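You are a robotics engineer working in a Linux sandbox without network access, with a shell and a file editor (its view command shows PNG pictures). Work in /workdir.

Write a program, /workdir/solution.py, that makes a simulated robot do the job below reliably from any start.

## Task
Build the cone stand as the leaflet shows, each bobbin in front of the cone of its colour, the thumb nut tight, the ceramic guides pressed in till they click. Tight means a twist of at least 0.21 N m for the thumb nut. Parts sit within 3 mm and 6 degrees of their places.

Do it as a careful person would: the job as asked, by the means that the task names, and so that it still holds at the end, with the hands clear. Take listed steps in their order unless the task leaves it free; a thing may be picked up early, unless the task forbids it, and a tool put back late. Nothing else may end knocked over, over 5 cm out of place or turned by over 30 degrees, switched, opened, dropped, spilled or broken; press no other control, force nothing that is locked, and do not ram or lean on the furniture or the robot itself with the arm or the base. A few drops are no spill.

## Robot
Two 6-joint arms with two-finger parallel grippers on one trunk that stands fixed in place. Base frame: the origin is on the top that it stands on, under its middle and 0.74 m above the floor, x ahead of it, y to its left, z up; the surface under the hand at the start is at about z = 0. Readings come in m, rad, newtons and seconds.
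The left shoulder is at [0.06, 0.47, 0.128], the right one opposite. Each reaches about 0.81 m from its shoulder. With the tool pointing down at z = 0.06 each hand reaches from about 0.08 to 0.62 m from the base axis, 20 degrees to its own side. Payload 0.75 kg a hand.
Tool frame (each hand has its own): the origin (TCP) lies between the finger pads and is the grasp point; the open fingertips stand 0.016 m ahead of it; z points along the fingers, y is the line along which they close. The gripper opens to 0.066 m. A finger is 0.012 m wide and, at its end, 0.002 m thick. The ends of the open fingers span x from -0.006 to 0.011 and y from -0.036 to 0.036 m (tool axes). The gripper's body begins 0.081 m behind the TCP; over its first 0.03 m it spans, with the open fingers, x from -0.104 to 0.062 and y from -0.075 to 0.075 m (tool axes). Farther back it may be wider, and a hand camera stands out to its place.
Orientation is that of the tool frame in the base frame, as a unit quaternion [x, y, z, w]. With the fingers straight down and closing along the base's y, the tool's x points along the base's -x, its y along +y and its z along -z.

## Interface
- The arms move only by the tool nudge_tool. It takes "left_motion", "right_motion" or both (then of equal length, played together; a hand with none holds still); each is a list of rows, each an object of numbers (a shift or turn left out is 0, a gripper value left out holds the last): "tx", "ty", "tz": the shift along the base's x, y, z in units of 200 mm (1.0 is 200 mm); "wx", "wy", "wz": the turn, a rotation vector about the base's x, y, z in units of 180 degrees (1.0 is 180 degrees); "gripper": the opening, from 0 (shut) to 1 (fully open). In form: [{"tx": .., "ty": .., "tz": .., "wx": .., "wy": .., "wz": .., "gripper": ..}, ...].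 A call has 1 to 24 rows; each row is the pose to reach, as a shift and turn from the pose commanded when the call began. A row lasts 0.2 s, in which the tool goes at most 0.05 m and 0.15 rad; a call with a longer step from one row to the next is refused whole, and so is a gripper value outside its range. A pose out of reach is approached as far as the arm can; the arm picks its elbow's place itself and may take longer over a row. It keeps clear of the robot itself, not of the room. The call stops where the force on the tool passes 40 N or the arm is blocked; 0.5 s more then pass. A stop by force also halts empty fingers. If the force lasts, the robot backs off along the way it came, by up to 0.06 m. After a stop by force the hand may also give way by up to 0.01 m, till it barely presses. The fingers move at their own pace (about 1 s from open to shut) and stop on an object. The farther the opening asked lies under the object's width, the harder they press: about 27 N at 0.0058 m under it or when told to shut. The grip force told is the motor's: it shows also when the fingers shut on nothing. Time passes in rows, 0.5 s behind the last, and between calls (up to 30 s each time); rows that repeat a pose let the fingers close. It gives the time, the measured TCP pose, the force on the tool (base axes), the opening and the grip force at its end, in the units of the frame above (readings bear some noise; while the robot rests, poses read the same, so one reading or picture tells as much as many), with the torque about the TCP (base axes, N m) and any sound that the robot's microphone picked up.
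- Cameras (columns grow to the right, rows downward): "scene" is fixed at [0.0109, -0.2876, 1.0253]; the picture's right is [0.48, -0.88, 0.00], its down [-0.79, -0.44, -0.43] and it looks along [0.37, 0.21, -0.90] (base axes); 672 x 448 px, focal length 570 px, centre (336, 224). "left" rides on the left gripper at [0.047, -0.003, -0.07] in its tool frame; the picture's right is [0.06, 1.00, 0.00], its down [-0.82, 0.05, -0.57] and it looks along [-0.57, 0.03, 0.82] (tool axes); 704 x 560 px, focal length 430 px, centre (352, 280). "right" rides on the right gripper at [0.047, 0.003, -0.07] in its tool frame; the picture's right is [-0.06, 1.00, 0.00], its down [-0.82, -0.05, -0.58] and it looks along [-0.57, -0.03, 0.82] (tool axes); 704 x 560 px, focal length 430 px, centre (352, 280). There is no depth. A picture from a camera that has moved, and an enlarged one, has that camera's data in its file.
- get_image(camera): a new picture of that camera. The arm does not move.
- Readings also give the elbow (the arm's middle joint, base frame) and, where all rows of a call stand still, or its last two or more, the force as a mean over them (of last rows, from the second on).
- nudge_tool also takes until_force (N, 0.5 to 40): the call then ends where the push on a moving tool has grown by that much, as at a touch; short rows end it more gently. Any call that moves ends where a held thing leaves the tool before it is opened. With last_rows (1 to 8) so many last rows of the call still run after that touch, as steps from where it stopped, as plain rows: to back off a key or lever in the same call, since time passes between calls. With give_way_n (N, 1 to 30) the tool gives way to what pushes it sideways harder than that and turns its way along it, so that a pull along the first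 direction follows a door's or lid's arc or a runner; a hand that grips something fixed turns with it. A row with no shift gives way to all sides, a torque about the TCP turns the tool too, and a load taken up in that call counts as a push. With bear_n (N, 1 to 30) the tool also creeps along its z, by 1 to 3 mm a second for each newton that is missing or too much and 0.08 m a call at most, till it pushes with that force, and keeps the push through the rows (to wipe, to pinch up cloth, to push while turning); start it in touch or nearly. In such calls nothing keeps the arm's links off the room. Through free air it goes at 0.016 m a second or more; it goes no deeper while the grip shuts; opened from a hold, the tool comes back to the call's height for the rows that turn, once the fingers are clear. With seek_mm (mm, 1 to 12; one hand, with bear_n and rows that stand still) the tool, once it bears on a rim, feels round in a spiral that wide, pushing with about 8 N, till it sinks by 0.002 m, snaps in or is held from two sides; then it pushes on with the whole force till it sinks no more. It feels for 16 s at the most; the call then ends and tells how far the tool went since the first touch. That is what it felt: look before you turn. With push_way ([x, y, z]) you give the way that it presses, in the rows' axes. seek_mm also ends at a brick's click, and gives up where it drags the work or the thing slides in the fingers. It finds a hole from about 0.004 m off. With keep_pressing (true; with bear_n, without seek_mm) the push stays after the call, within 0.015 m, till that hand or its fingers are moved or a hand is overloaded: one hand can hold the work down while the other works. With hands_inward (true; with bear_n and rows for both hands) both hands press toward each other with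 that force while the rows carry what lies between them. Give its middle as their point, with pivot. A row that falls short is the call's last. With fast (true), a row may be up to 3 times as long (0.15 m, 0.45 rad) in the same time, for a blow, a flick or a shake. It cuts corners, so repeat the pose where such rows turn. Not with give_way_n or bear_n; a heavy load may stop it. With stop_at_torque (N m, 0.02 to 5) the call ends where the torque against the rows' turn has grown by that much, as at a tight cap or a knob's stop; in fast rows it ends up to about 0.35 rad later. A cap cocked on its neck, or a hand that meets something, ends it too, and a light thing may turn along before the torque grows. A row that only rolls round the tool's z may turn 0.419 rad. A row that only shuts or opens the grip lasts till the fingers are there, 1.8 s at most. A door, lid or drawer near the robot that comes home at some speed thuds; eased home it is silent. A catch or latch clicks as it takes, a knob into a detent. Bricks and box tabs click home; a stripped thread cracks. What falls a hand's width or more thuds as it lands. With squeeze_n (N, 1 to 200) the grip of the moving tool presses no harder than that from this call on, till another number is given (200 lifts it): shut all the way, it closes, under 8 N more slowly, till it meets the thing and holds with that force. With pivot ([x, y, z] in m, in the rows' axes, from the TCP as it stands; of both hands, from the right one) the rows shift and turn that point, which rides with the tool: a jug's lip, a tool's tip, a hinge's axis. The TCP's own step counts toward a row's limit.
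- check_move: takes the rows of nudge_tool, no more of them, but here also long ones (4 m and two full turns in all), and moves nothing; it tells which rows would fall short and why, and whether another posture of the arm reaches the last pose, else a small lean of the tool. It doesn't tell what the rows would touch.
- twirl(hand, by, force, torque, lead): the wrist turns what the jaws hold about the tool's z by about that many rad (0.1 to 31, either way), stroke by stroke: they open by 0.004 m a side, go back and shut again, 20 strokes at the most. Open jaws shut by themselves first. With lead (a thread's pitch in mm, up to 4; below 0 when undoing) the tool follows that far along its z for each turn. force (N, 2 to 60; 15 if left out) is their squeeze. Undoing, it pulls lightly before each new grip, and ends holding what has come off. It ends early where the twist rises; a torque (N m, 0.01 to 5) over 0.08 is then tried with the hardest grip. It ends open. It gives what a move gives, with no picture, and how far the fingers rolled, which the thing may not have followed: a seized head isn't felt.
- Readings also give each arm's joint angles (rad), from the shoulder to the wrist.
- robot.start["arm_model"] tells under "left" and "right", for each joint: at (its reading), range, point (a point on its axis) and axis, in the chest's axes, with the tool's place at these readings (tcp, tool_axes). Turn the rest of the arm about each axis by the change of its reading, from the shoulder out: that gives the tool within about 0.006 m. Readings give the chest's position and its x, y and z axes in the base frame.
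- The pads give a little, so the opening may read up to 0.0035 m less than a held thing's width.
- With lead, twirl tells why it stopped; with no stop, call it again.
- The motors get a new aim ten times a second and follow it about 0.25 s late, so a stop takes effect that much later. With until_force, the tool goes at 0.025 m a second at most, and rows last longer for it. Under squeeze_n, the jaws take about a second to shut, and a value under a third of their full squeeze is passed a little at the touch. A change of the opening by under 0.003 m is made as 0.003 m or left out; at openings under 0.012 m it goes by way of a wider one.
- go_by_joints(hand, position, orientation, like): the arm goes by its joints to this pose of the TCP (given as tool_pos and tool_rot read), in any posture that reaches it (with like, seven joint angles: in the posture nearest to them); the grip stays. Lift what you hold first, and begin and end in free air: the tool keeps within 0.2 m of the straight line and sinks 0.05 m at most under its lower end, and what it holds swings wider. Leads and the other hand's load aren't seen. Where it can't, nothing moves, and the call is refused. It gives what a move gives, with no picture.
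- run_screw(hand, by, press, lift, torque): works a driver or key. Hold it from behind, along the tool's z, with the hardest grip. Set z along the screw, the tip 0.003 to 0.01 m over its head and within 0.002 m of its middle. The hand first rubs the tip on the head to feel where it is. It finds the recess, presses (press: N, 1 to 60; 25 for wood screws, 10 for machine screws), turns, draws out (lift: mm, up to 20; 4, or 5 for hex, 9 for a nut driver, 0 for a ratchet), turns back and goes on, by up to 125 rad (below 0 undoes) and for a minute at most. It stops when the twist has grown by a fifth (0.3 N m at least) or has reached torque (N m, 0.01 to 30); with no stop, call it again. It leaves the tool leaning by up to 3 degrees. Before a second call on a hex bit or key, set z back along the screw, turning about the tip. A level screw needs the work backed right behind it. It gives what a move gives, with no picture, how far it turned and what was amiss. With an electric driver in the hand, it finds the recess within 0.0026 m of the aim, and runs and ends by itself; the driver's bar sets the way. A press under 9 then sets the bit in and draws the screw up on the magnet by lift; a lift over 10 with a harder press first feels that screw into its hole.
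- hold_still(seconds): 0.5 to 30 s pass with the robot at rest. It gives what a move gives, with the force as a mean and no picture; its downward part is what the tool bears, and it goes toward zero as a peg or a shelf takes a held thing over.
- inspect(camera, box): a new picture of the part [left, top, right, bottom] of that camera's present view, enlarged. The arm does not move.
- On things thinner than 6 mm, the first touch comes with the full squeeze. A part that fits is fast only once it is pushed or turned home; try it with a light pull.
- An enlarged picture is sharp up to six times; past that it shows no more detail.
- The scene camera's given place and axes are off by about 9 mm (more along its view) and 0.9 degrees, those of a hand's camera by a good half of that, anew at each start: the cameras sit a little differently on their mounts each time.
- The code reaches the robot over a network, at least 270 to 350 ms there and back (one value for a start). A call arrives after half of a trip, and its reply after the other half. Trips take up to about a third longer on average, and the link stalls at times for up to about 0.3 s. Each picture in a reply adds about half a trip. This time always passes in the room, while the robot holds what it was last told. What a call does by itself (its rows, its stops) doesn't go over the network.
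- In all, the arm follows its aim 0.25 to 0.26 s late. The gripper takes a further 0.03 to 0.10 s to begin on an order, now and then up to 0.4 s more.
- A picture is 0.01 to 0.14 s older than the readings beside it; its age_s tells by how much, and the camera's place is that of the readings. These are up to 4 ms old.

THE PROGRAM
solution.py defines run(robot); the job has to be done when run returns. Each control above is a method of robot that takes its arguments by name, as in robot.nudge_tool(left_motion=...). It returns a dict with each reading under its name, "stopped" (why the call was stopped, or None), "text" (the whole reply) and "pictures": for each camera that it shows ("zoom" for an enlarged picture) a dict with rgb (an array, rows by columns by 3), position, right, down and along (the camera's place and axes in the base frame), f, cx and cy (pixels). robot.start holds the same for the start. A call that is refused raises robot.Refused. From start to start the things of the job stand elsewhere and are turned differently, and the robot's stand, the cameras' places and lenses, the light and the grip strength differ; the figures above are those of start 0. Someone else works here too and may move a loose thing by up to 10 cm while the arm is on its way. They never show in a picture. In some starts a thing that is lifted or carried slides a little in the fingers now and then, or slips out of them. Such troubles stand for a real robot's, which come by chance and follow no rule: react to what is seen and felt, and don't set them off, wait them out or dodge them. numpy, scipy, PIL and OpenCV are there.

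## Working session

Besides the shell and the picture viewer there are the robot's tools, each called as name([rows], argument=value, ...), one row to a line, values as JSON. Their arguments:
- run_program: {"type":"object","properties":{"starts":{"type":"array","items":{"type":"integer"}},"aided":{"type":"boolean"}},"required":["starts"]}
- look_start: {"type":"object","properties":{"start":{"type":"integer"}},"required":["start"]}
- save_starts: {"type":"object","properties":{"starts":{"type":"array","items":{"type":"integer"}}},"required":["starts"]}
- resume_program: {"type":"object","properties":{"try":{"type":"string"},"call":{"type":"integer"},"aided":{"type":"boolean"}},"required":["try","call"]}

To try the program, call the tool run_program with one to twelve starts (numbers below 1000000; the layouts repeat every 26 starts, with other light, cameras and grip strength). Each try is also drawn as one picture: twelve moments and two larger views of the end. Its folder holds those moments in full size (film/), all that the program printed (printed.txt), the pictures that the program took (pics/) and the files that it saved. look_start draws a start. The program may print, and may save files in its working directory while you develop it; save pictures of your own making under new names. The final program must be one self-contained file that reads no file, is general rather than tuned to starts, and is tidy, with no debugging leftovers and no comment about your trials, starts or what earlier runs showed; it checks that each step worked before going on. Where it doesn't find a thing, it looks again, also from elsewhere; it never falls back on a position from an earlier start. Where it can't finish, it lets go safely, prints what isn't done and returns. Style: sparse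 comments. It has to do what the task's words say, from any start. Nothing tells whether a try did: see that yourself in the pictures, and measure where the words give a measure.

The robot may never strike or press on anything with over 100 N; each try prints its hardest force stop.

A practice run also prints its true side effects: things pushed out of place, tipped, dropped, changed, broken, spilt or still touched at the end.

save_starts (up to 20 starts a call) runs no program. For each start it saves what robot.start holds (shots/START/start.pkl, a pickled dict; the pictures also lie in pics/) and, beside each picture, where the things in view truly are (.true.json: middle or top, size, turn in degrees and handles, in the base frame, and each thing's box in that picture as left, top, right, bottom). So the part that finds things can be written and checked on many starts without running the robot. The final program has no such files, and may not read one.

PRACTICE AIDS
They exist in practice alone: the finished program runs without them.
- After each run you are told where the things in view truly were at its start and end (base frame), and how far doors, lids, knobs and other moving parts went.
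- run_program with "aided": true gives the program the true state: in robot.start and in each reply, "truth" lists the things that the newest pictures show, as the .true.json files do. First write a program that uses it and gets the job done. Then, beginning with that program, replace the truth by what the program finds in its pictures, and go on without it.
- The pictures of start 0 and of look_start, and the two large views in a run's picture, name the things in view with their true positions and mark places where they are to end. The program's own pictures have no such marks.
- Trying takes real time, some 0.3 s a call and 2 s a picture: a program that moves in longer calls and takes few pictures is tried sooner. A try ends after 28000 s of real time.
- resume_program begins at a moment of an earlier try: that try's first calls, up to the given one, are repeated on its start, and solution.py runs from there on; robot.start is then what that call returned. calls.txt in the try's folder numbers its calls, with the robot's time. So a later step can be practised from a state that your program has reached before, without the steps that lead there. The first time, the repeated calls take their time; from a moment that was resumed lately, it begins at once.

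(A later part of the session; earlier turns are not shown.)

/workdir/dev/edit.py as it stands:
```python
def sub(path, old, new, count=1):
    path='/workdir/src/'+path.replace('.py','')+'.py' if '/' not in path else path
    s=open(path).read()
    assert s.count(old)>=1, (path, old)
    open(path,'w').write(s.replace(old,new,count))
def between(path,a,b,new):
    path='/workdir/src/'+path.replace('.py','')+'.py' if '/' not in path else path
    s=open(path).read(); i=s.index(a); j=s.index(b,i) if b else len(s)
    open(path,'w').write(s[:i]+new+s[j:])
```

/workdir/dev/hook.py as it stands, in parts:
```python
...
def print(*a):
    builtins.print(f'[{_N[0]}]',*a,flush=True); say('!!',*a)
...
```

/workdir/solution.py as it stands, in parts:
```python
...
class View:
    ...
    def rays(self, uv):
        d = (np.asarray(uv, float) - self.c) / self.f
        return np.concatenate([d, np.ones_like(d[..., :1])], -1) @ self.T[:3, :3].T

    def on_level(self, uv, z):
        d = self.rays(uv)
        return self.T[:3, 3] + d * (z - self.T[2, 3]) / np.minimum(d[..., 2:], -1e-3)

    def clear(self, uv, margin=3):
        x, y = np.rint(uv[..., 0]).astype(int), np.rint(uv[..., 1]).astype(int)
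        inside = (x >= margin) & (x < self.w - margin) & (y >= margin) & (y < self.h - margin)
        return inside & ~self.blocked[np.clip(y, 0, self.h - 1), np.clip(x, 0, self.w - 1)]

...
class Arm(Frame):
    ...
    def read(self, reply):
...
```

```bash
cd /workdir; cat src/b_parts.py src/g_hands.py
```

```text
# ---------------------------------------------------------------- the kit, in mm

TRAY_TOP, PLATE_TOP = 9, 14.1
BOSSES, PINS, SOCKET = ((-68, 10), (68, 10)), ((-26, -45), (26, -45)), (0, 10)


def block(x, y, half, top):
    return Box((x - half, y - half, TRAY_TOP), (x + half, y + half, top), 0.7, (1, 0.7, 0.7))


def peg(x, y, radius, top):
    return Lathe([(0, TRAY_TOP, 0), (radius, TRAY_TOP, 0), (radius, top, 0), (0, top, 0)], (x, y, 0))


def base_shape():
    z, y, wall, hole = PLATE_TOP, SOCKET[1], 14.3, 7.3
    boss = [(5.25, z, 0), (15, z, 0.5), (13, 31.5, 0.7), (12.5, 32, 0), (5.85, 32, 0), (5.25, 31.4, 1)]
    pin = [(0, z, 0), (2.6, z, 0.3), (2.6, 29, 0), (1.7, 30, 0.5), (0, 30, 0)]
    return Shape(Box((-120, -65, 1), (120, 65, z), 4.6, (1, 0, 0.3)),
                 *[Lathe(boss, (*at, 0)) for at in BOSSES], *[Lathe(pin, (*at, 0)) for at in PINS],
                 Box((-wall, y - wall, z), (-hole, y + wall, 42), 0.8), Box((hole, y - wall, z), (wall, y + wall, 42), 0.8),
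                 Box((-hole, y - wall, z), (hole, y - hole, 42), 0.8), Box((-hole, y + hole, z), (hole, y + wall, 42), 0.8),
                 marks=[Box((-118.6, -63.6, 0), (118.6, 63.6, 1), 0, (0, 0, 0.5))])


def turned(*profile):
    return Shape(Lathe(profile))


def circle(radius, x, y, z):
    return Lathe([(radius, z, 1), (radius, z, 0)], (x, y, 0))


SHAPES = {
    'base': base_shape(),
    'left tray': Shape(Box((-120, -125, 0), (120, 125, TRAY_TOP), 1), block(0, -90, 13.6, 31), block(80, -90, 13.6, 31),
                       *[peg(x, y, 4, 14) for x, y in ((0, -5), (0, 85), (-78, 48), (-78, 105), (85, -5), (85, 85))],
                       peg(-82, -96, 12, 17), peg(-82, -18, 12, 17)),
    'right tray': Shape(Box((-125, -120, 0), (115, 120, TRAY_TOP), 1), block(75, -70, 16.6, 39),
                        block(0, 25, 9, 18), block(0, 80, 9, 18),
                        *[Box((-100, y - 5, TRAY_TOP), (-50, y + 5, 17), 0.7) for y in (-35, 35)],
                        peg(0, -30, 2, 14), peg(0, -85, 2, 14), peg(70, 75, 3, 14), peg(70, 5, 7.5, 17)),
    'leaflet': Shape(Box((0, -210, 0), (2, 210, 297), 0, (1, 1, 1))),
    'spindle': turned((0, 0, 0), (4, 0, 0.5), (5, 1, 0.5), (5, 104, 0.7), (4, 105, 1), (0, 105, 0)),
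    'dish': turned((5.55, 0, 0.5), (27, 0, 0.5), (29, 2, 1), (29, 11, 1), (26.2, 11, 0.5), (26.2, 4.1, 0.3), (5.55, 4.1, 0.5)),
    'felt': turned((6.4, 0, 0), (23.3, 0, 0), (24, 0.7, 1), (24, 5.3, 1), (23.3, 6, 0.2), (6.4, 6, 0.2), (5.7, 5.3, 1), (5.7, 0.7, 0)),
    'holder': turned((6.2, 0, 0.3), (13.6, 0, 0), (14, 0.4, 1), (9.55, 35.3, 1), (8.8, 36, 0.3), (6.25, 36, 0.2), (5.5, 35.25, 1),
                     (5.5, 0.7, 0.7)),
    'cone': turned((14, 0, 0), (23, 0, 0), (25.3, 1.6, 0.5), (18.47, 70, 0.4), (16.03, 73.2, 0.3), (10.05, 73.2, 1),
                   (9.05, 82.2, 1), (6.33, 82.2, 1)),
    'bobbin': turned((3.05, 0, 0), (13, 0, 0.6), (13, 1.1, 0.4), (12.2, 1.1, 0.6), (12.2, 9.85, 0), (13, 9.85, 0.7), (13, 11, 0.7),
                     (11.7, 11, 1), (6, 11, 1), (3.05, 11, 0.7)),
    'mast': Shape(Box((-7, -7, 0), (7, 7, 200), 0.3, (1, 1, 1)), Box((-5, -5, 200), (5, 5, 207.4), 0.1, (1, 1, 0.5)),
                  Lathe([(0, 207.4, 0), (3.9, 207.4, 0), (3.9, 223.2, 0.3), (2.95, 224.2, 1), (0, 224.2, 0)])),
    'guide arm': Shape(Box((-82, -12, 0), (82, 12, 9), 0.4, (1, 1, 1)),
                       marks=[circle(5.35, -68, 0, 9), circle(5.35, 68, 0, 9), Box((-5.7, -5.7, 9), (5.7, 5.7, 9), 0, (1, 1, 1))]),
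    'washer': turned((5, 0, 0), (11.6, 0, 0), (12, 0.4, 1), (12, 3.6, 1), (11.6, 4, 0.5), (4.95, 4, 0.5), (4.5, 3.55, 1), (4.5, 0.4, 0)),
    'nut': turned((4.2, 0.8, 0.7), (5, 0, 0.5), (8.3, 0, 0.5), (9, 0.7, 0.7), (9, 6.9, 0.2), (15.9, 7, 1), (15.9, 17.6, 1),
                  (15.3, 18.2, 0.3), (5, 18.2, 0.3), (4.3, 17.5, 1)),
    'guide': turned((2, 0, 0.5), (3.9, 0, 0.5), (4.65, 0.7, 1), (4.65, 7, 0.3), (8, 7, 1), (8, 15, 1), (7, 16, 0.4), (4, 16, 0.5),
                    (1.95, 13.1, 0.5)),
}

# Where each part belongs on its tray: kind, x, y, height of its foot, turn in degrees.
TRAYS = {
    'left tray': [('spindle', 0, -90, 9, 0), ('spindle', 80, -90, 9, 0), ('dish', 0, -5, 9, 0), ('dish', 0, 85, 9, 0),
                  ('felt', -82, -96, 17, 0), ('felt', -82, -18, 17, 0), ('holder', -78, 48, 9, 0),
                  ('holder', -78, 105, 9, 0), ('cone', 85, -5, 9, 0), ('cone', 85, 85, 9, 0)],
    'right tray': [('bobbin', 0, -30, 9, 0), ('bobbin', 0, -85, 9, 0), ('mast', 75, -70, 9, 0), ('guide arm', -75, 0, 17, 90),
                   ('washer', 70, 5, 17, 0), ('nut', 70, 75, 9, 0), ('guide', 0, 25, 11, 0), ('guide', 0, 80, 11, 0)],
}

# Log colours beside the trays' wood: brightness, red less green, blue less green.
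WOOD = np.array([5.1, 0.13, -0.31])
THREAD = {'brown': (-1.09, 0.35, -0.33), 'blue': (-1.12, -0.33, 0.61)}
COLOURS = {
    'base': {'olive': (-0.25, -0.02, -0.1)}, 'left tray': {'wood': (0, 0, 0)}, 'right tray': {'wood': (0, 0, 0)},
    'spindle': {'steel': (-0.45, -0.02, 0.08)}, 'mast': {'steel': (-0.55, -0.08, 0.14)},
    'dish': {'black': (-1.13, -0.09, 0.24)}, 'felt': {'red': (-0.8, 1.04, 0.12)}, 'holder': {'white': (-0.25, -0.04, 0.08)},
    'cone': THREAD, 'bobbin': {'brown': (-0.66, 0.16, -0.07), 'blue': (-0.62, -0.28, 0.47)},
    'guide arm': {'steel': (-0.04, -0.1, 0.22)}, 'washer': {'brass': (-0.77, 0.16, -0.56)},
    'nut': {'black': (-1.18, -0.08, 0.19)}, 'guide': {'white': (0.04, -0.06, 0.17)}, 'leaflet': {'paper': (0, -0.07, 0.15)},
}

# The tilts, in degrees, at which a loose thing can rest.
TILTS = {'holder': (0, 97.1), 'guide': (0, 62, 90, 180), 'cone': (0, 95.5), 'spindle': (0, 90), 'mast': (0, 90),
         'dish': (0, 90, 180), 'nut': (0, 43, 90, 180), 'bobbin': (0, 90), 'leaflet': (30,)}
# Too slender to stand free: how deep each stands in its block.
SLENDER = {'spindle': 22, 'mast': 30}
# How far either way to try the heading of a large thing.
HEADINGS = {'base': 90, 'left tray': 30, 'right tray': 30, 'leaflet': 18}


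# How a part is held: height of the fingertips on it, its width there, and the turn after which it repeats (0: round).
HOLDS = {'bobbin': (5, 26, 0), 'spindle': (62, 10, 0), 'dish': (6.5, 58, 0), 'felt': (3, 48, 0), 'holder': (22, 22.5, 0),
         'cone': (55, 39.8, 0), 'mast': (155, 14, 90), 'guide arm': (4, 24, 180), 'washer': (2, 24, 0), 'nut': (9, 32, 0),
         'guide': (11, 15.8, 0)}
UPTURNED = {'guide': 9, 'nut': 13, 'dish': 4.5}
SQUEEZE = {'felt': 5}
PITCH = 1.25 * MM


def resting(shape, heading, tilt, x, y, level):
    """The pose at which a shape rests on a level with its middle over x, y."""
    R = rot(EZ * heading) @ rot(EY * tilt)
    middle = R @ shape.centre
    return pose((x - middle[0], y - middle[1], level - (shape.skin @ R[2]).min()), R)


# One finger in tool axes, y counted outwards from its tip's inner face.
FINGER_BACK = ((-21, 5.4, -39.4), (-1.4, 0, 16.7), (9.3, 0, 16.7))
FINGER_FRONT = ((9.9, 0.6, 13.7), (19.4, 22.8, -35))
FINGER_OUTLINE = ((-26, 6.7, -53.4), (-1.4, 0, 16.7), (9.3, 0, 16.7), (9.9, 0.6, 13.7), (19.4, 22.8, -35), (19.4, 90, -35), (-26, 160, -53.4))
TIP = np.array([4, 0, 15]) * MM


def finger_points(points, opening, side):
    return (np.array(points, float) + EY * opening / 2 / MM) * (1, side, 1)


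def finger_shape(opening):
    return Shape(marks=[Wire(*finger_points(line, opening, side)) for line in (FINGER_BACK, FINGER_FRONT) for side in (-1, 1)])


BODY_POINTS = np.vstack([Box(low, high).skin(13 * MM) for low, high in (
    ((-38, -75, -111), (38, 75, -81)), ((-108, -28, -165), (-38, 28, -83)),
    ((30, -14, -100), (64, 14, -62)), ((-40, -45, -215), (40, 45, -111)))])
FINGER_POINTS = np.array([(x, y, 16.7 - s) for s in (0, 3, 6, 10, 15, 21, 28, 36, 45, 55, 65, 75, 85)
                          for x in spaced(-1.4 - 0.35 * s, 9.3 + 0.2 * s, 4 + s / 8)
                          for y in spaced(0.096 * s, 2 + 0.42 * s, 4 + s / 8)])


def hand_points(opening):
    """Points on the gripper in tool axes, and the room that each should be given."""
    P = np.vstack([BODY_POINTS] + [finger_points(FINGER_POINTS, opening, side) * MM for side in (-1, 1)])
    return P, np.clip(0.07 * (10 * MM - P[:, 2]), 0, 7 * MM)
# ---------------------------------------------------------------- moving about

def raised(T, height):
    return pose(EZ * height) @ T


class Hands(Eyes):
    """Finds free ways for the hands and what they hold."""

    REST_LEVEL = 0.26

    def __init__(self, robot):
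        super().__init__(robot)
        self.pole = unit(np.array(robot.start['pictures']['scene']['position']) - 0.08 * EZ)
        self.aimed, self.barred = np.eye(4), []

    def fixed_room(self, P):
        """How far each point is from the camera's pole and the feet of the robot."""
        up = P - 0.08 * EZ
        over2 = np.maximum(up[:, 2], 0) ** 2
        pole = np.sqrt(np.einsum('ij,ij->i', up, up) - np.maximum(up @ self.pole, 0) ** 2 + 1e-9) - 0.03
        foot = np.sqrt(P[:, 0] ** 2 + P[:, 1] ** 2 + over2) - 0.05
        x, y, _ = self.left.shoulder
        feet = np.sqrt((P[:, 0] - x) ** 2 + (np.abs(P[:, 1]) - y) ** 2 + over2) - 0.11
        return np.minimum(np.minimum(pole, foot), feet)

    def leaflet_room(self, P):
        """The leaflet is taken to lean just behind the farthest thing that has been found."""
        return (self.back - P[:, 0]) * np.cos(27 * DEG) + P[:, 2] * np.sin(27 * DEG)

    def level_at(self, x, y):
        for thing, top in [(self.base, PLATE_TOP)] + [(tray, TRAY_TOP) for tray in self.trays.values()]:
            if thing.known and (np.abs(apply(inv(thing.T), (x, y, 0))[:2]) < thing.shape.high[:2]).all():
                return thing.T[2, 3] + top * MM
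        return 0.0

    def ill_luck(self, T):
        """How often the hand has had trouble when it came this way."""
        return sum(norm(T[:2, 3] - B[:2, 3]) < 0.03 and np.trace(T[:3, :3].T @ B[:3, :3]) > 2.85 for B in self.barred)

    def room(self, P, margin=0.0, ignore=()):
        """How far points keep from the fixed and the known things, beyond a margin; 30 mm at the most."""
        margin = margin + np.zeros(len(P))
        open_air = P[:, 2] if 'leaflet' in ignore else np.minimum(P[:, 2], self.leaflet_room(P))
        least = min(0.03, (np.minimum(self.fixed_room(P), open_air) - margin).min())
        columns = np.ascontiguousarray(P.T)
        low, high, widest = columns.min(1), columns.max(1), margin.max()
        for thing in self.known():
            T, shape = thing.T, thing.shape
            middle = T[:3, :3] @ shape.centre + T[:3, 3]
            if thing not in ignore and np.maximum(low - middle, middle - high).max() - shape.radius - widest < least:
                local = T[:3, :3].T @ (columns - T[:3, 3:])
                near = np.maximum(shape.low[:, None] - local, local - shape.high[:, None]).max(0) - margin < least
                if near.any():
                    least = min(least, (shape.distance(local.T[near]) - margin[near]).min())
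        return least

    def hand_room(self, arm, T, opening, ignore=(), q=None):
        P, margin = hand_points(opening)
        P = apply(T, P)
        if q is not None:
            joints = arm.chain(q)[1]
            P = np.vstack([P, np.linspace(joints[2], T[:3, 3] - 0.2 * T[:3, 2], 10)])
            margin = np.r_[margin, np.full(10, 0.045)]
        return self.room(P, margin, (*ignore, arm.load))

    def way_room(self, arm, q, opening):
        T = arm.tool_at(q)
        room = self.hand_room(arm, T, opening, q=q)
        if arm.load:
            room = min(room, self.room(apply(T @ arm.load.local, arm.load.shape.skin), ignore=[arm.load]))
        return room

    def slide_room(self, arm, q):
        """The room that the load would have after a long slide between the fingers."""
        T = arm.tool_at(q)
        P = apply(T @ arm.load.local, arm.load.shape.skin)
        return self.room(P - EZ * np.clip(P[:, 2].max() - apply(T, TIP)[2], 0, 0.05), ignore=[arm.load])

    def lifted(self, arm, q, level):
        """A way straight up to a level, drawn in towards the shoulder where the arm is too short."""
        T = arm.tool_at(q)
        if level <= T[2, 3]:
            return [q]
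        inwards = unit((arm.shoulder - T[:3, 3]) * (1, 1, 0))
        for pull in (0, 0.015, 0.03, 0.06, 0.1):
            path = arm.line(pose(inwards * pull + EZ * (level - T[2, 3])) @ T, q)
            if path:
                return [q] + path
        return None

    def leg(self, arm, q, level, aside):
        path = self.lifted(arm, q, level)
        if path and any(aside):
            more = arm.line(pose(aside) @ arm.tool_at(path[-1]), path[-1])
            return more and path + path[-1:] + more
        return path

    def route(self, arm, goal, opening, wanted=0.016):
        """Up, across and down again, as low as leaves room; with a step aside where that is needed."""
        ends = [self.way_room(arm, q, opening) for q in (arm.q, goal)]
        best, lowest = (-1.0, None), min(arm.tool[2, 3], arm.tool_at(goal)[2, 3])
        steps = 0.05 * EX, 0.06 * np.sign(arm.shoulder[1]) * EY, -0.05 * EX
        asides = [(0 * EX, 0 * EX)] + [(a * step, b * step) for a, b in ((1, 1), (0, 1), (1, 0)) for step in steps]
        for (first, last), level in product(asides, np.arange(lowest, 0.37, 0.025)):
            up, down = self.leg(arm, arm.q, level, first), self.leg(arm, goal, level, last)
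            if not up or not down:
                continue
            d = gap(arm.tool_at(down[-1]), arm.tool_at(up[-1]))
            n = int(max(1, np.ceil(norm(d[:3]) / 0.03), np.ceil(np.abs(down[-1] - up[-1]).max() / 0.11)))
            across = list(np.linspace(up[-1], down[-1], n + 1)[1:])
            needs = [(q, min([wanted] + [ends[0] + 0.004 * (i + 1)] * (len(up) == 1) + [ends[1] + 0.004 * (n - i - 1)] * (len(down) == 1)))
                     for i, q in enumerate(across)]
            needs += [(q, min(end - MM, wanted / 2)) for leg, end in zip((up, down), ends) for q in leg[1:]]
            spare = min(0.1 * (self.slide_room(arm, q) - wanted / 2) for q in across) if arm.load else 1.0
            for q, need in needs:
                spare = min(spare, self.way_room(arm, q, opening) - need)
                if spare < best[0] + 0.1 * MM:
                    break
            else:
                best = spare, up[1:] + up[1:][-1:] + across + down[::-1][:-1] + down[:len(down) > 1]
                if spare > -0.1 * MM:
                    break
        if best[0] < -wanted / 2:
            raise NoWay(f'no free way for the {arm.name} hand')
        return best[1]

    def travel(self, arm, goal, opening=None):
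        opening, q = None if arm.load else opening, arm.joints_for(goal)
        if q is None:
            raise NoWay(f'the {arm.name} arm cannot reach {np.round(goal[:3, 3], 3)}')
        self.aimed = goal
        stopped = arm.follow(self.route(arm, q, max(arm.opening, opening or 0)), opening)
        if stopped:
            raise Trouble(f'the {arm.name} hand was stopped on its way: {stopped}')
        if np.abs(arm.q - q).max() > 0.15:
            self.lift(arm, 0.1)
            arm.swing(arm.joints_for(self.rest_pose(arm)))
            raise Trouble(f'the {arm.name} hand did not get where it was sent')

    def lift(self, arm, height, opening=None):
        for share in (1, 0.6, 0.3):
            path = self.lifted(arm, arm.q, arm.tool[2, 3] + share * height)
            if path:
                return arm.follow(path, opening)
        return None

    def rest_pose(self, arm):
        return pose(arm.shoulder * (1, 0.9, 0) + (0.17, 0, self.REST_LEVEL), hand_axes(0.0))

    def park(self, arm):
        if not arm.parked:
            self.travel(arm, self.rest_pose(arm), arm.FULL)
            arm.parked = True

    def use(self, arm):
        """Gets the other arm out of the way."""
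        self.park(self.left if arm is self.right else self.right)

    def viewpoints(self, arm, target, distance):
        """Free poses from which the camera has the target well before it, the handiest first."""
        poses, others = [], [Body(t.shape, t.T) for t in self.known() if not t.large and norm(t.middle - target) > 0.015]
        for turn in np.array([0, -30, 30, -60, 60, -90, 90]) * DEG:
            for tilt in np.array([0, 15, 30]) * DEG:
                R = hand_axes(0.6 * arm.bearing(target) + turn, tilt)
                eye = target - R @ (-np.sin(20 * DEG), 0, np.cos(20 * DEG)) * distance
                T = pose(eye - R @ arm.camera.local[:3, 3], R)
                if 0.27 < arm.stretch(T) < 0.575 and T[0, 3] > 0.08:
                    hidden = first_hit(others, eye, (target - eye)[None])[0] < 0.95
                    poses.append((abs(turn) + 2 * tilt + 2 * hidden + self.ill_luck(T), T))
        for _, T in sorted(poses, key=lambda p: p[0]):
            q = arm.joints_for(T)
            if q is not None and self.way_room(arm, q, arm.FULL) > 0.02:
                yield T
```

```bash
cd /workdir; export OMP_NUM_THREADS=1; grep -n -B2 -A8 "def on_level" src/*.py; cat dev/build.py; grep -rn "on_level" dev/*.py | head
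```

```text
src/d_vision.py-32-        return np.concatenate([d, np.ones_like(d[..., :1])], -1) @ self.T[:3, :3].T
src/d_vision.py-33-
src/d_vision.py:34:    def on_level(self, uv, z):
src/d_vision.py-35-        d = self.rays(uv)
src/d_vision.py-36-        return self.T[:3, 3] + d * (z - self.T[2, 3]) / np.minimum(d[..., 2:], -1e-3)
src/d_vision.py-37-
src/d_vision.py-38-    def clear(self, uv, margin=3):
src/d_vision.py-39-        x, y = np.rint(uv[..., 0]).astype(int), np.rint(uv[..., 1]).astype(int)
src/d_vision.py-40-        inside = (x >= margin) & (x < self.w - margin) & (y >= margin) & (y < self.h - margin)
src/d_vision.py-41-        return inside & ~self.blocked[np.clip(y, 0, self.h - 1), np.clip(x, 0, self.w - 1)]
src/d_vision.py-42-
import glob,sys
src='\n\n'.join(open(f).read() for f in sorted(glob.glob('/workdir/src/*.py')))
if len(sys.argv)>1:
    src+='\n\n'+'\n'.join(open(a).read() for a in sys.argv[1:])
open('/workdir/solution.py','w').write(src)
dev/nut1.py:10:    p=z.on_level(z.c*0+(352,280),.012) if p is None else np.array(p)
```

```bash
cd /workdir; cat src/f_eyes.py; sed -n 1,60p src/e_arm.py
```

```text
# ---------------------------------------------------------------- looking

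class Eyes:
    """Keeps the belief in step with what the hand cameras show."""

    def __init__(self, robot):
        self.robot, self.belief = robot, Belief()
        self.left, self.right = self.arms = [Arm(robot, self.belief, name) for name in ('left', 'right')]
        self.things, self.back = [], 0.495
        self.wood = {arm.camera: WOOD for arm in self.arms}
        self.base, self.leaflet = self.add('base'), self.add('leaflet')
        self.trays = {arm: self.add(arm.name + ' tray') for arm in self.arms}

    def add(self, kind):
        self.things.append(Thing(self.belief, kind))
        return self.things[-1]

    def known(self):
        return [t for t in self.things if t.known]

    def picture(self, arm, box=None):
        if box is None:
            return self.robot.get_image(camera=arm.name)['pictures'][arm.name]
        return self.robot.inspect(camera=arm.name, box=[int(v) for v in box])['pictures']['zoom']

    def look(self, arm, box=None):
        return arm.hide_fingers(arm.view(self.picture(arm, box)))

    def arm_of(self, view):
        return next(arm for arm in self.arms if arm.camera is view.camera)

    def zoom(self, view, point, size):
        """An enlarged picture of what lies round a point of this view."""
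        view.T = view.camera.T
        half = np.clip(size * view.f / norm(point - view.T[:3, 3]) / view.h, 0.09, 0.5) * np.array([view.w, view.h])
        middle = np.clip(view.project(point), half, (view.w, view.h) - half)
        return self.look(self.arm_of(view), np.r_[middle - half, middle + half])

    def compare(self, view, things, absent=()):
        """A fit of these things to the view; other known things only hide them."""
        L, G = self.belief.factor(np.vstack([f.motion(f.T[:3, 3]) for f in [view.camera, *things]]))
        bodies = [Body(t.shape, t.T, L[6 * i + 6:6 * i + 12]) for i, t in enumerate(things)]
        bodies += [Body(t.shape, t.T, traced=False) for t in self.known() if t not in things and t not in absent]
        view.T = view.camera.T
        fit = Fit(view, bodies, L[:6])
        fit.gain = G
        return fit

    def accept(self, fit):
        self.belief.update(fit.gain, fit.z, fit.cov)
        fit.view.T = fit.view.camera.T

    def find_fingers(self, arm, picture):
        fit = self.compare(arm.view(picture), [arm.fingers]).solve(14, 0.85)
        if fit.score > 0.75:
            self.accept(fit)
        return fit.score > 0.75

    def colour_of(self, fit, thing, body):
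        """The likeliest of the thing's colours and how well it is met."""
        tones = surface_tones(fit.view, fit.bodies, body) - self.wood[fit.view.camera]
        if len(tones) < 5:
            return thing.colour, None
        colours = COLOURS[thing.kind]
        name = min(colours, key=lambda name: norm((tones.mean(0) - colours[name])[1:]))
        return name, float(np.quantile(likeness(tones, thing.kind, name), 0.7))

    def in_view(self, view, thing):
        P = apply(thing.T, thing.shape.skin[::3])
        return (view.clear(view.project(P)) & ((P - view.T[:3, 3]) @ view.T[:3, 2] > 0.02)).mean()

    def vagueness(self, view, thing):
        """By how much the thing may stand elsewhere, as the camera sees it."""
        H = (thing.motion(thing.middle) - view.camera.motion(thing.middle))[:3]
        return float(np.sqrt(np.trace(H @ self.belief.P @ H.T)))

    def sift(self, view, things, tries):
        """Fits the things, leaving out those that don't show. Returns the fit, those in it and the rest."""
        least = {t: 0.55 if t.large and self.vagueness(view, t) > 4 * MM else 0.4 for t in things}
        missing = []
        while things:
            fit = self.compare(view, things, missing).solve(tries, 0.65)
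            poor = [t for t, b in zip(things, fit.bodies) if not self.convincing(fit, t, b, least[t]) and b.seen > 8]
            if not poor:
                return fit, things, missing
            missing += poor
            things = [t for t in things if t not in poor]
        return None, [], missing

    def track(self, view):
        """Fits known things to the view. Returns those that it shows and those that are not where they were."""
        view.T = view.camera.T
        shares = {t: self.in_view(view, t) for t in self.known()}
        vaguest = {t: 3 * MM if shares[t] < 0.15 else 0.02 if shares[t] < 0.6 else np.inf for t in shares if t.large}
        slivers = [t for t in vaguest if self.vagueness(view, t) > vaguest[t]]
        things = [t for t in shares if shares[t] > 0.02 and not any(t.rides_on(s) for s in slivers)]
        anchors = [t for t in things if t.large and shares[t] > 0.25]
        result = self.sift(view, things, 3)
        supports = np.array([t.support for t in anchors])
        for share in (0.05, 0.35):
            if (supports < 0.55).any():
                before = self.belief.P.copy()
                self.doubt_all(view, anchors, share)
                wide = self.sift(view, things, 5)
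                gains = np.array([t.support for t in anchors]) - supports
                if gains.sum() > 0.15 and (supports + gains)[gains.argmax()] > 0.62:
                    result, supports = wide, supports + gains
                else:
                    self.belief.P = before
        fit, things, missing = result
        if fit:
            self.accept(fit)
            self.note_wood(fit, things)
        view.T = view.camera.T
        shown = [t for i, t in enumerate(things) if fit.bodies[i].seen > 8]
        for thing in missing:
            thing.sought |= thing.large and thing.support < 0.3 and shares[thing] > 0.2
        return shown, missing

    def doubt_all(self, view, anchors, share):
        """Allows for an earlier misfit of the arm or of the large things."""
        arm = self.arm_of(view)
        arm.loosen(share * arm.prior)
        for thing in anchors:
            thing.loosen(doubt((13, 13, 0.5), (0.1, 0.1, 3.5)) * (1 if thing.support < 0.55 else 0.6 * share))

    def recheck(self, view, thing, slack):
        """Lets a thing move within the slack where it then fits the view clearly better. A long load may have slid far."""
        group = [t for t in self.known() if t.rides_on(thing)]
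        near = self.compare(view, group).solve()
        before, fits = (self.belief.P.copy(), thing.local), []
        slides = spaced(0, thing.shape.high[2] - HOLDS[thing.kind][0] * MM, 0.008)[:-1] if thing is self.arm_of(view).load else [0]
        thing.loosen(slack)
        for slide in [0] if near.score > 0.75 else slides:
            thing.local = before[1] @ pose(-EZ * slide)
            fits.append((self.compare(view, group).solve(1 if slide or near.score > 0.75 else 5, 0.7), thing.local))
        far, thing.local = max(fits, key=lambda fit: fit[0].score)
        if far.score > max(near.score + 0.07, 0.5):
            self.accept(far)
        else:
            self.belief.P, thing.local = before

    def convincing(self, fit, thing, body, least):
        colour, met = self.colour_of(fit, thing, body)
        grain = 3 * max(fit.view.floor - 0.015, 0)
        thing.support = body.support + grain + (0 if met is None else 0.3 * min(met - 0.5, 0))
        if thing.support > least + 0.1 and thing.colour is None:
            thing.colour = colour
        return thing.support > least and (thing.colour in (None, colour) or thing.fitted or thing.parent is self.arm_of(fit.view).hand)

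    def note_wood(self, fit, things):
        for thing, body in zip(things, fit.bodies):
            if thing in self.trays.values():
                tones = surface_tones(fit.view, fit.bodies, body, 14)
                if len(tones) > 30:
                    self.wood[fit.view.camera] = np.median(tones, 0)
# ---------------------------------------------------------------- arms

class Trouble(Exception):
    """A step did not go as planned."""


class NoWay(Trouble):
    """A move cannot be made; nothing has moved."""


class Lost(Exception):
    """The job cannot go on."""


class Lag:
    """Learns by how much each joint trails its aim: an offset of the command, each joint's sag and its friction."""

    OFFSET = np.repeat([5 * MM, 0.012], 3) ** 2
    SAG = (np.array([2, 10, 5, 3, 4, 2]) * 1e-3) ** 2
    FRICTION = (np.array([1, 5, 2, 1, 1, 1]) * 1e-3) ** 2

    def __init__(self):
        self.x = np.r_[np.zeros(12), np.array([2.5, 17, 7, 2, 4, 3]) * 1e-3]
        self.P = np.diag(np.r_[self.OFFSET, self.SAG, self.FRICTION])

    @staticmethod
    def terms(T, J, way):
        inverse = np.linalg.inv(J)
        return np.hstack([inverse[:, :3], inverse[:, 3:] @ T[:3, :3], np.eye(6), np.diag(way)])

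    def lead(self, T, J, way):
        return self.terms(T, J, way) @ self.x

    def wander(self, share):
        self.P += share * np.diag(np.r_[np.zeros(6), self.SAG, 0.5 * self.FRICTION])

    def restart(self):
        """After a stop the robot's command is the measured pose."""
        self.x[:6] = self.P[:6] = self.P[:, :6] = 0
        self.P[:6, :6] = 0.3 * np.diag(self.OFFSET)
        self.wander(0.5)

    def learn(self, T, J, way, trailed, stuck):
        H, scatter = self.terms(T, J, way), np.linalg.inv(J) * np.repeat([0.7 * MM, 0.005], 3)
        noise = scatter @ scatter.T + np.diag((0.3 * self.x[12:] * stuck) ** 2)
        gain = self.P @ H.T @ np.linalg.inv(H @ self.P @ H.T + noise)
        self.x += gain @ np.clip(trailed - H @ self.x, -0.03, 0.03)
        self.x[12:] = np.clip(self.x[12:], 1e-3, 0.03)
        self.P -= gain @ H @ self.P


class Arm(Frame):
    """One arm. Its error as a frame is that of its joint readings; `hand` takes up what these don't explain."""

    JOINTS = [0, 1, 3, 4, 5, 6]
    FULL = 0.066
    ERRORS = np.array([2, 1, 1, 5, 2.2, 3]) * DEG
    SLACK = doubt(0.8, 0.15)

    def __init__(self, robot, belief, name):
```

```bash
cd /workdir; export OMP_NUM_THREADS=1; python3 - <<'E'
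exec(open('/workdir/dev/edit.py').read())
between('d_vision','    def on_level(self, uv, z):','    def clear(self','')
sub('b_parts','''HEADINGS = {'base': 90, 'left tray': 30, 'right tray': 30, 'leaflet': 18}


# How''','''HEADINGS = {'base': 90, 'left tray': 30, 'right tray': 30, 'leaflet': 18}
# How''')
E
grep -c "rays(" src/*.py | grep -v ":0"; python3 dev/build.py; python3 -c "
import importlib.util as u
s=u.spec_from_file_location('s','/workdir/solution.py'); m=u.module_from_spec(s); s.loader.exec_module(m); print('ok',m.run)"; rm -rf src_063; cp -r src src_063; cp solution.py final_063.py; md5sum solution.py
```

```text
src/d_vision.py:2
src/h_find.py:5
src/j_handle.py:1
src/k_job.py:1
ok <function run at 0x7f4af54f04a0>
b8970e622facbb227b463b1472d2275c  solution.py
```

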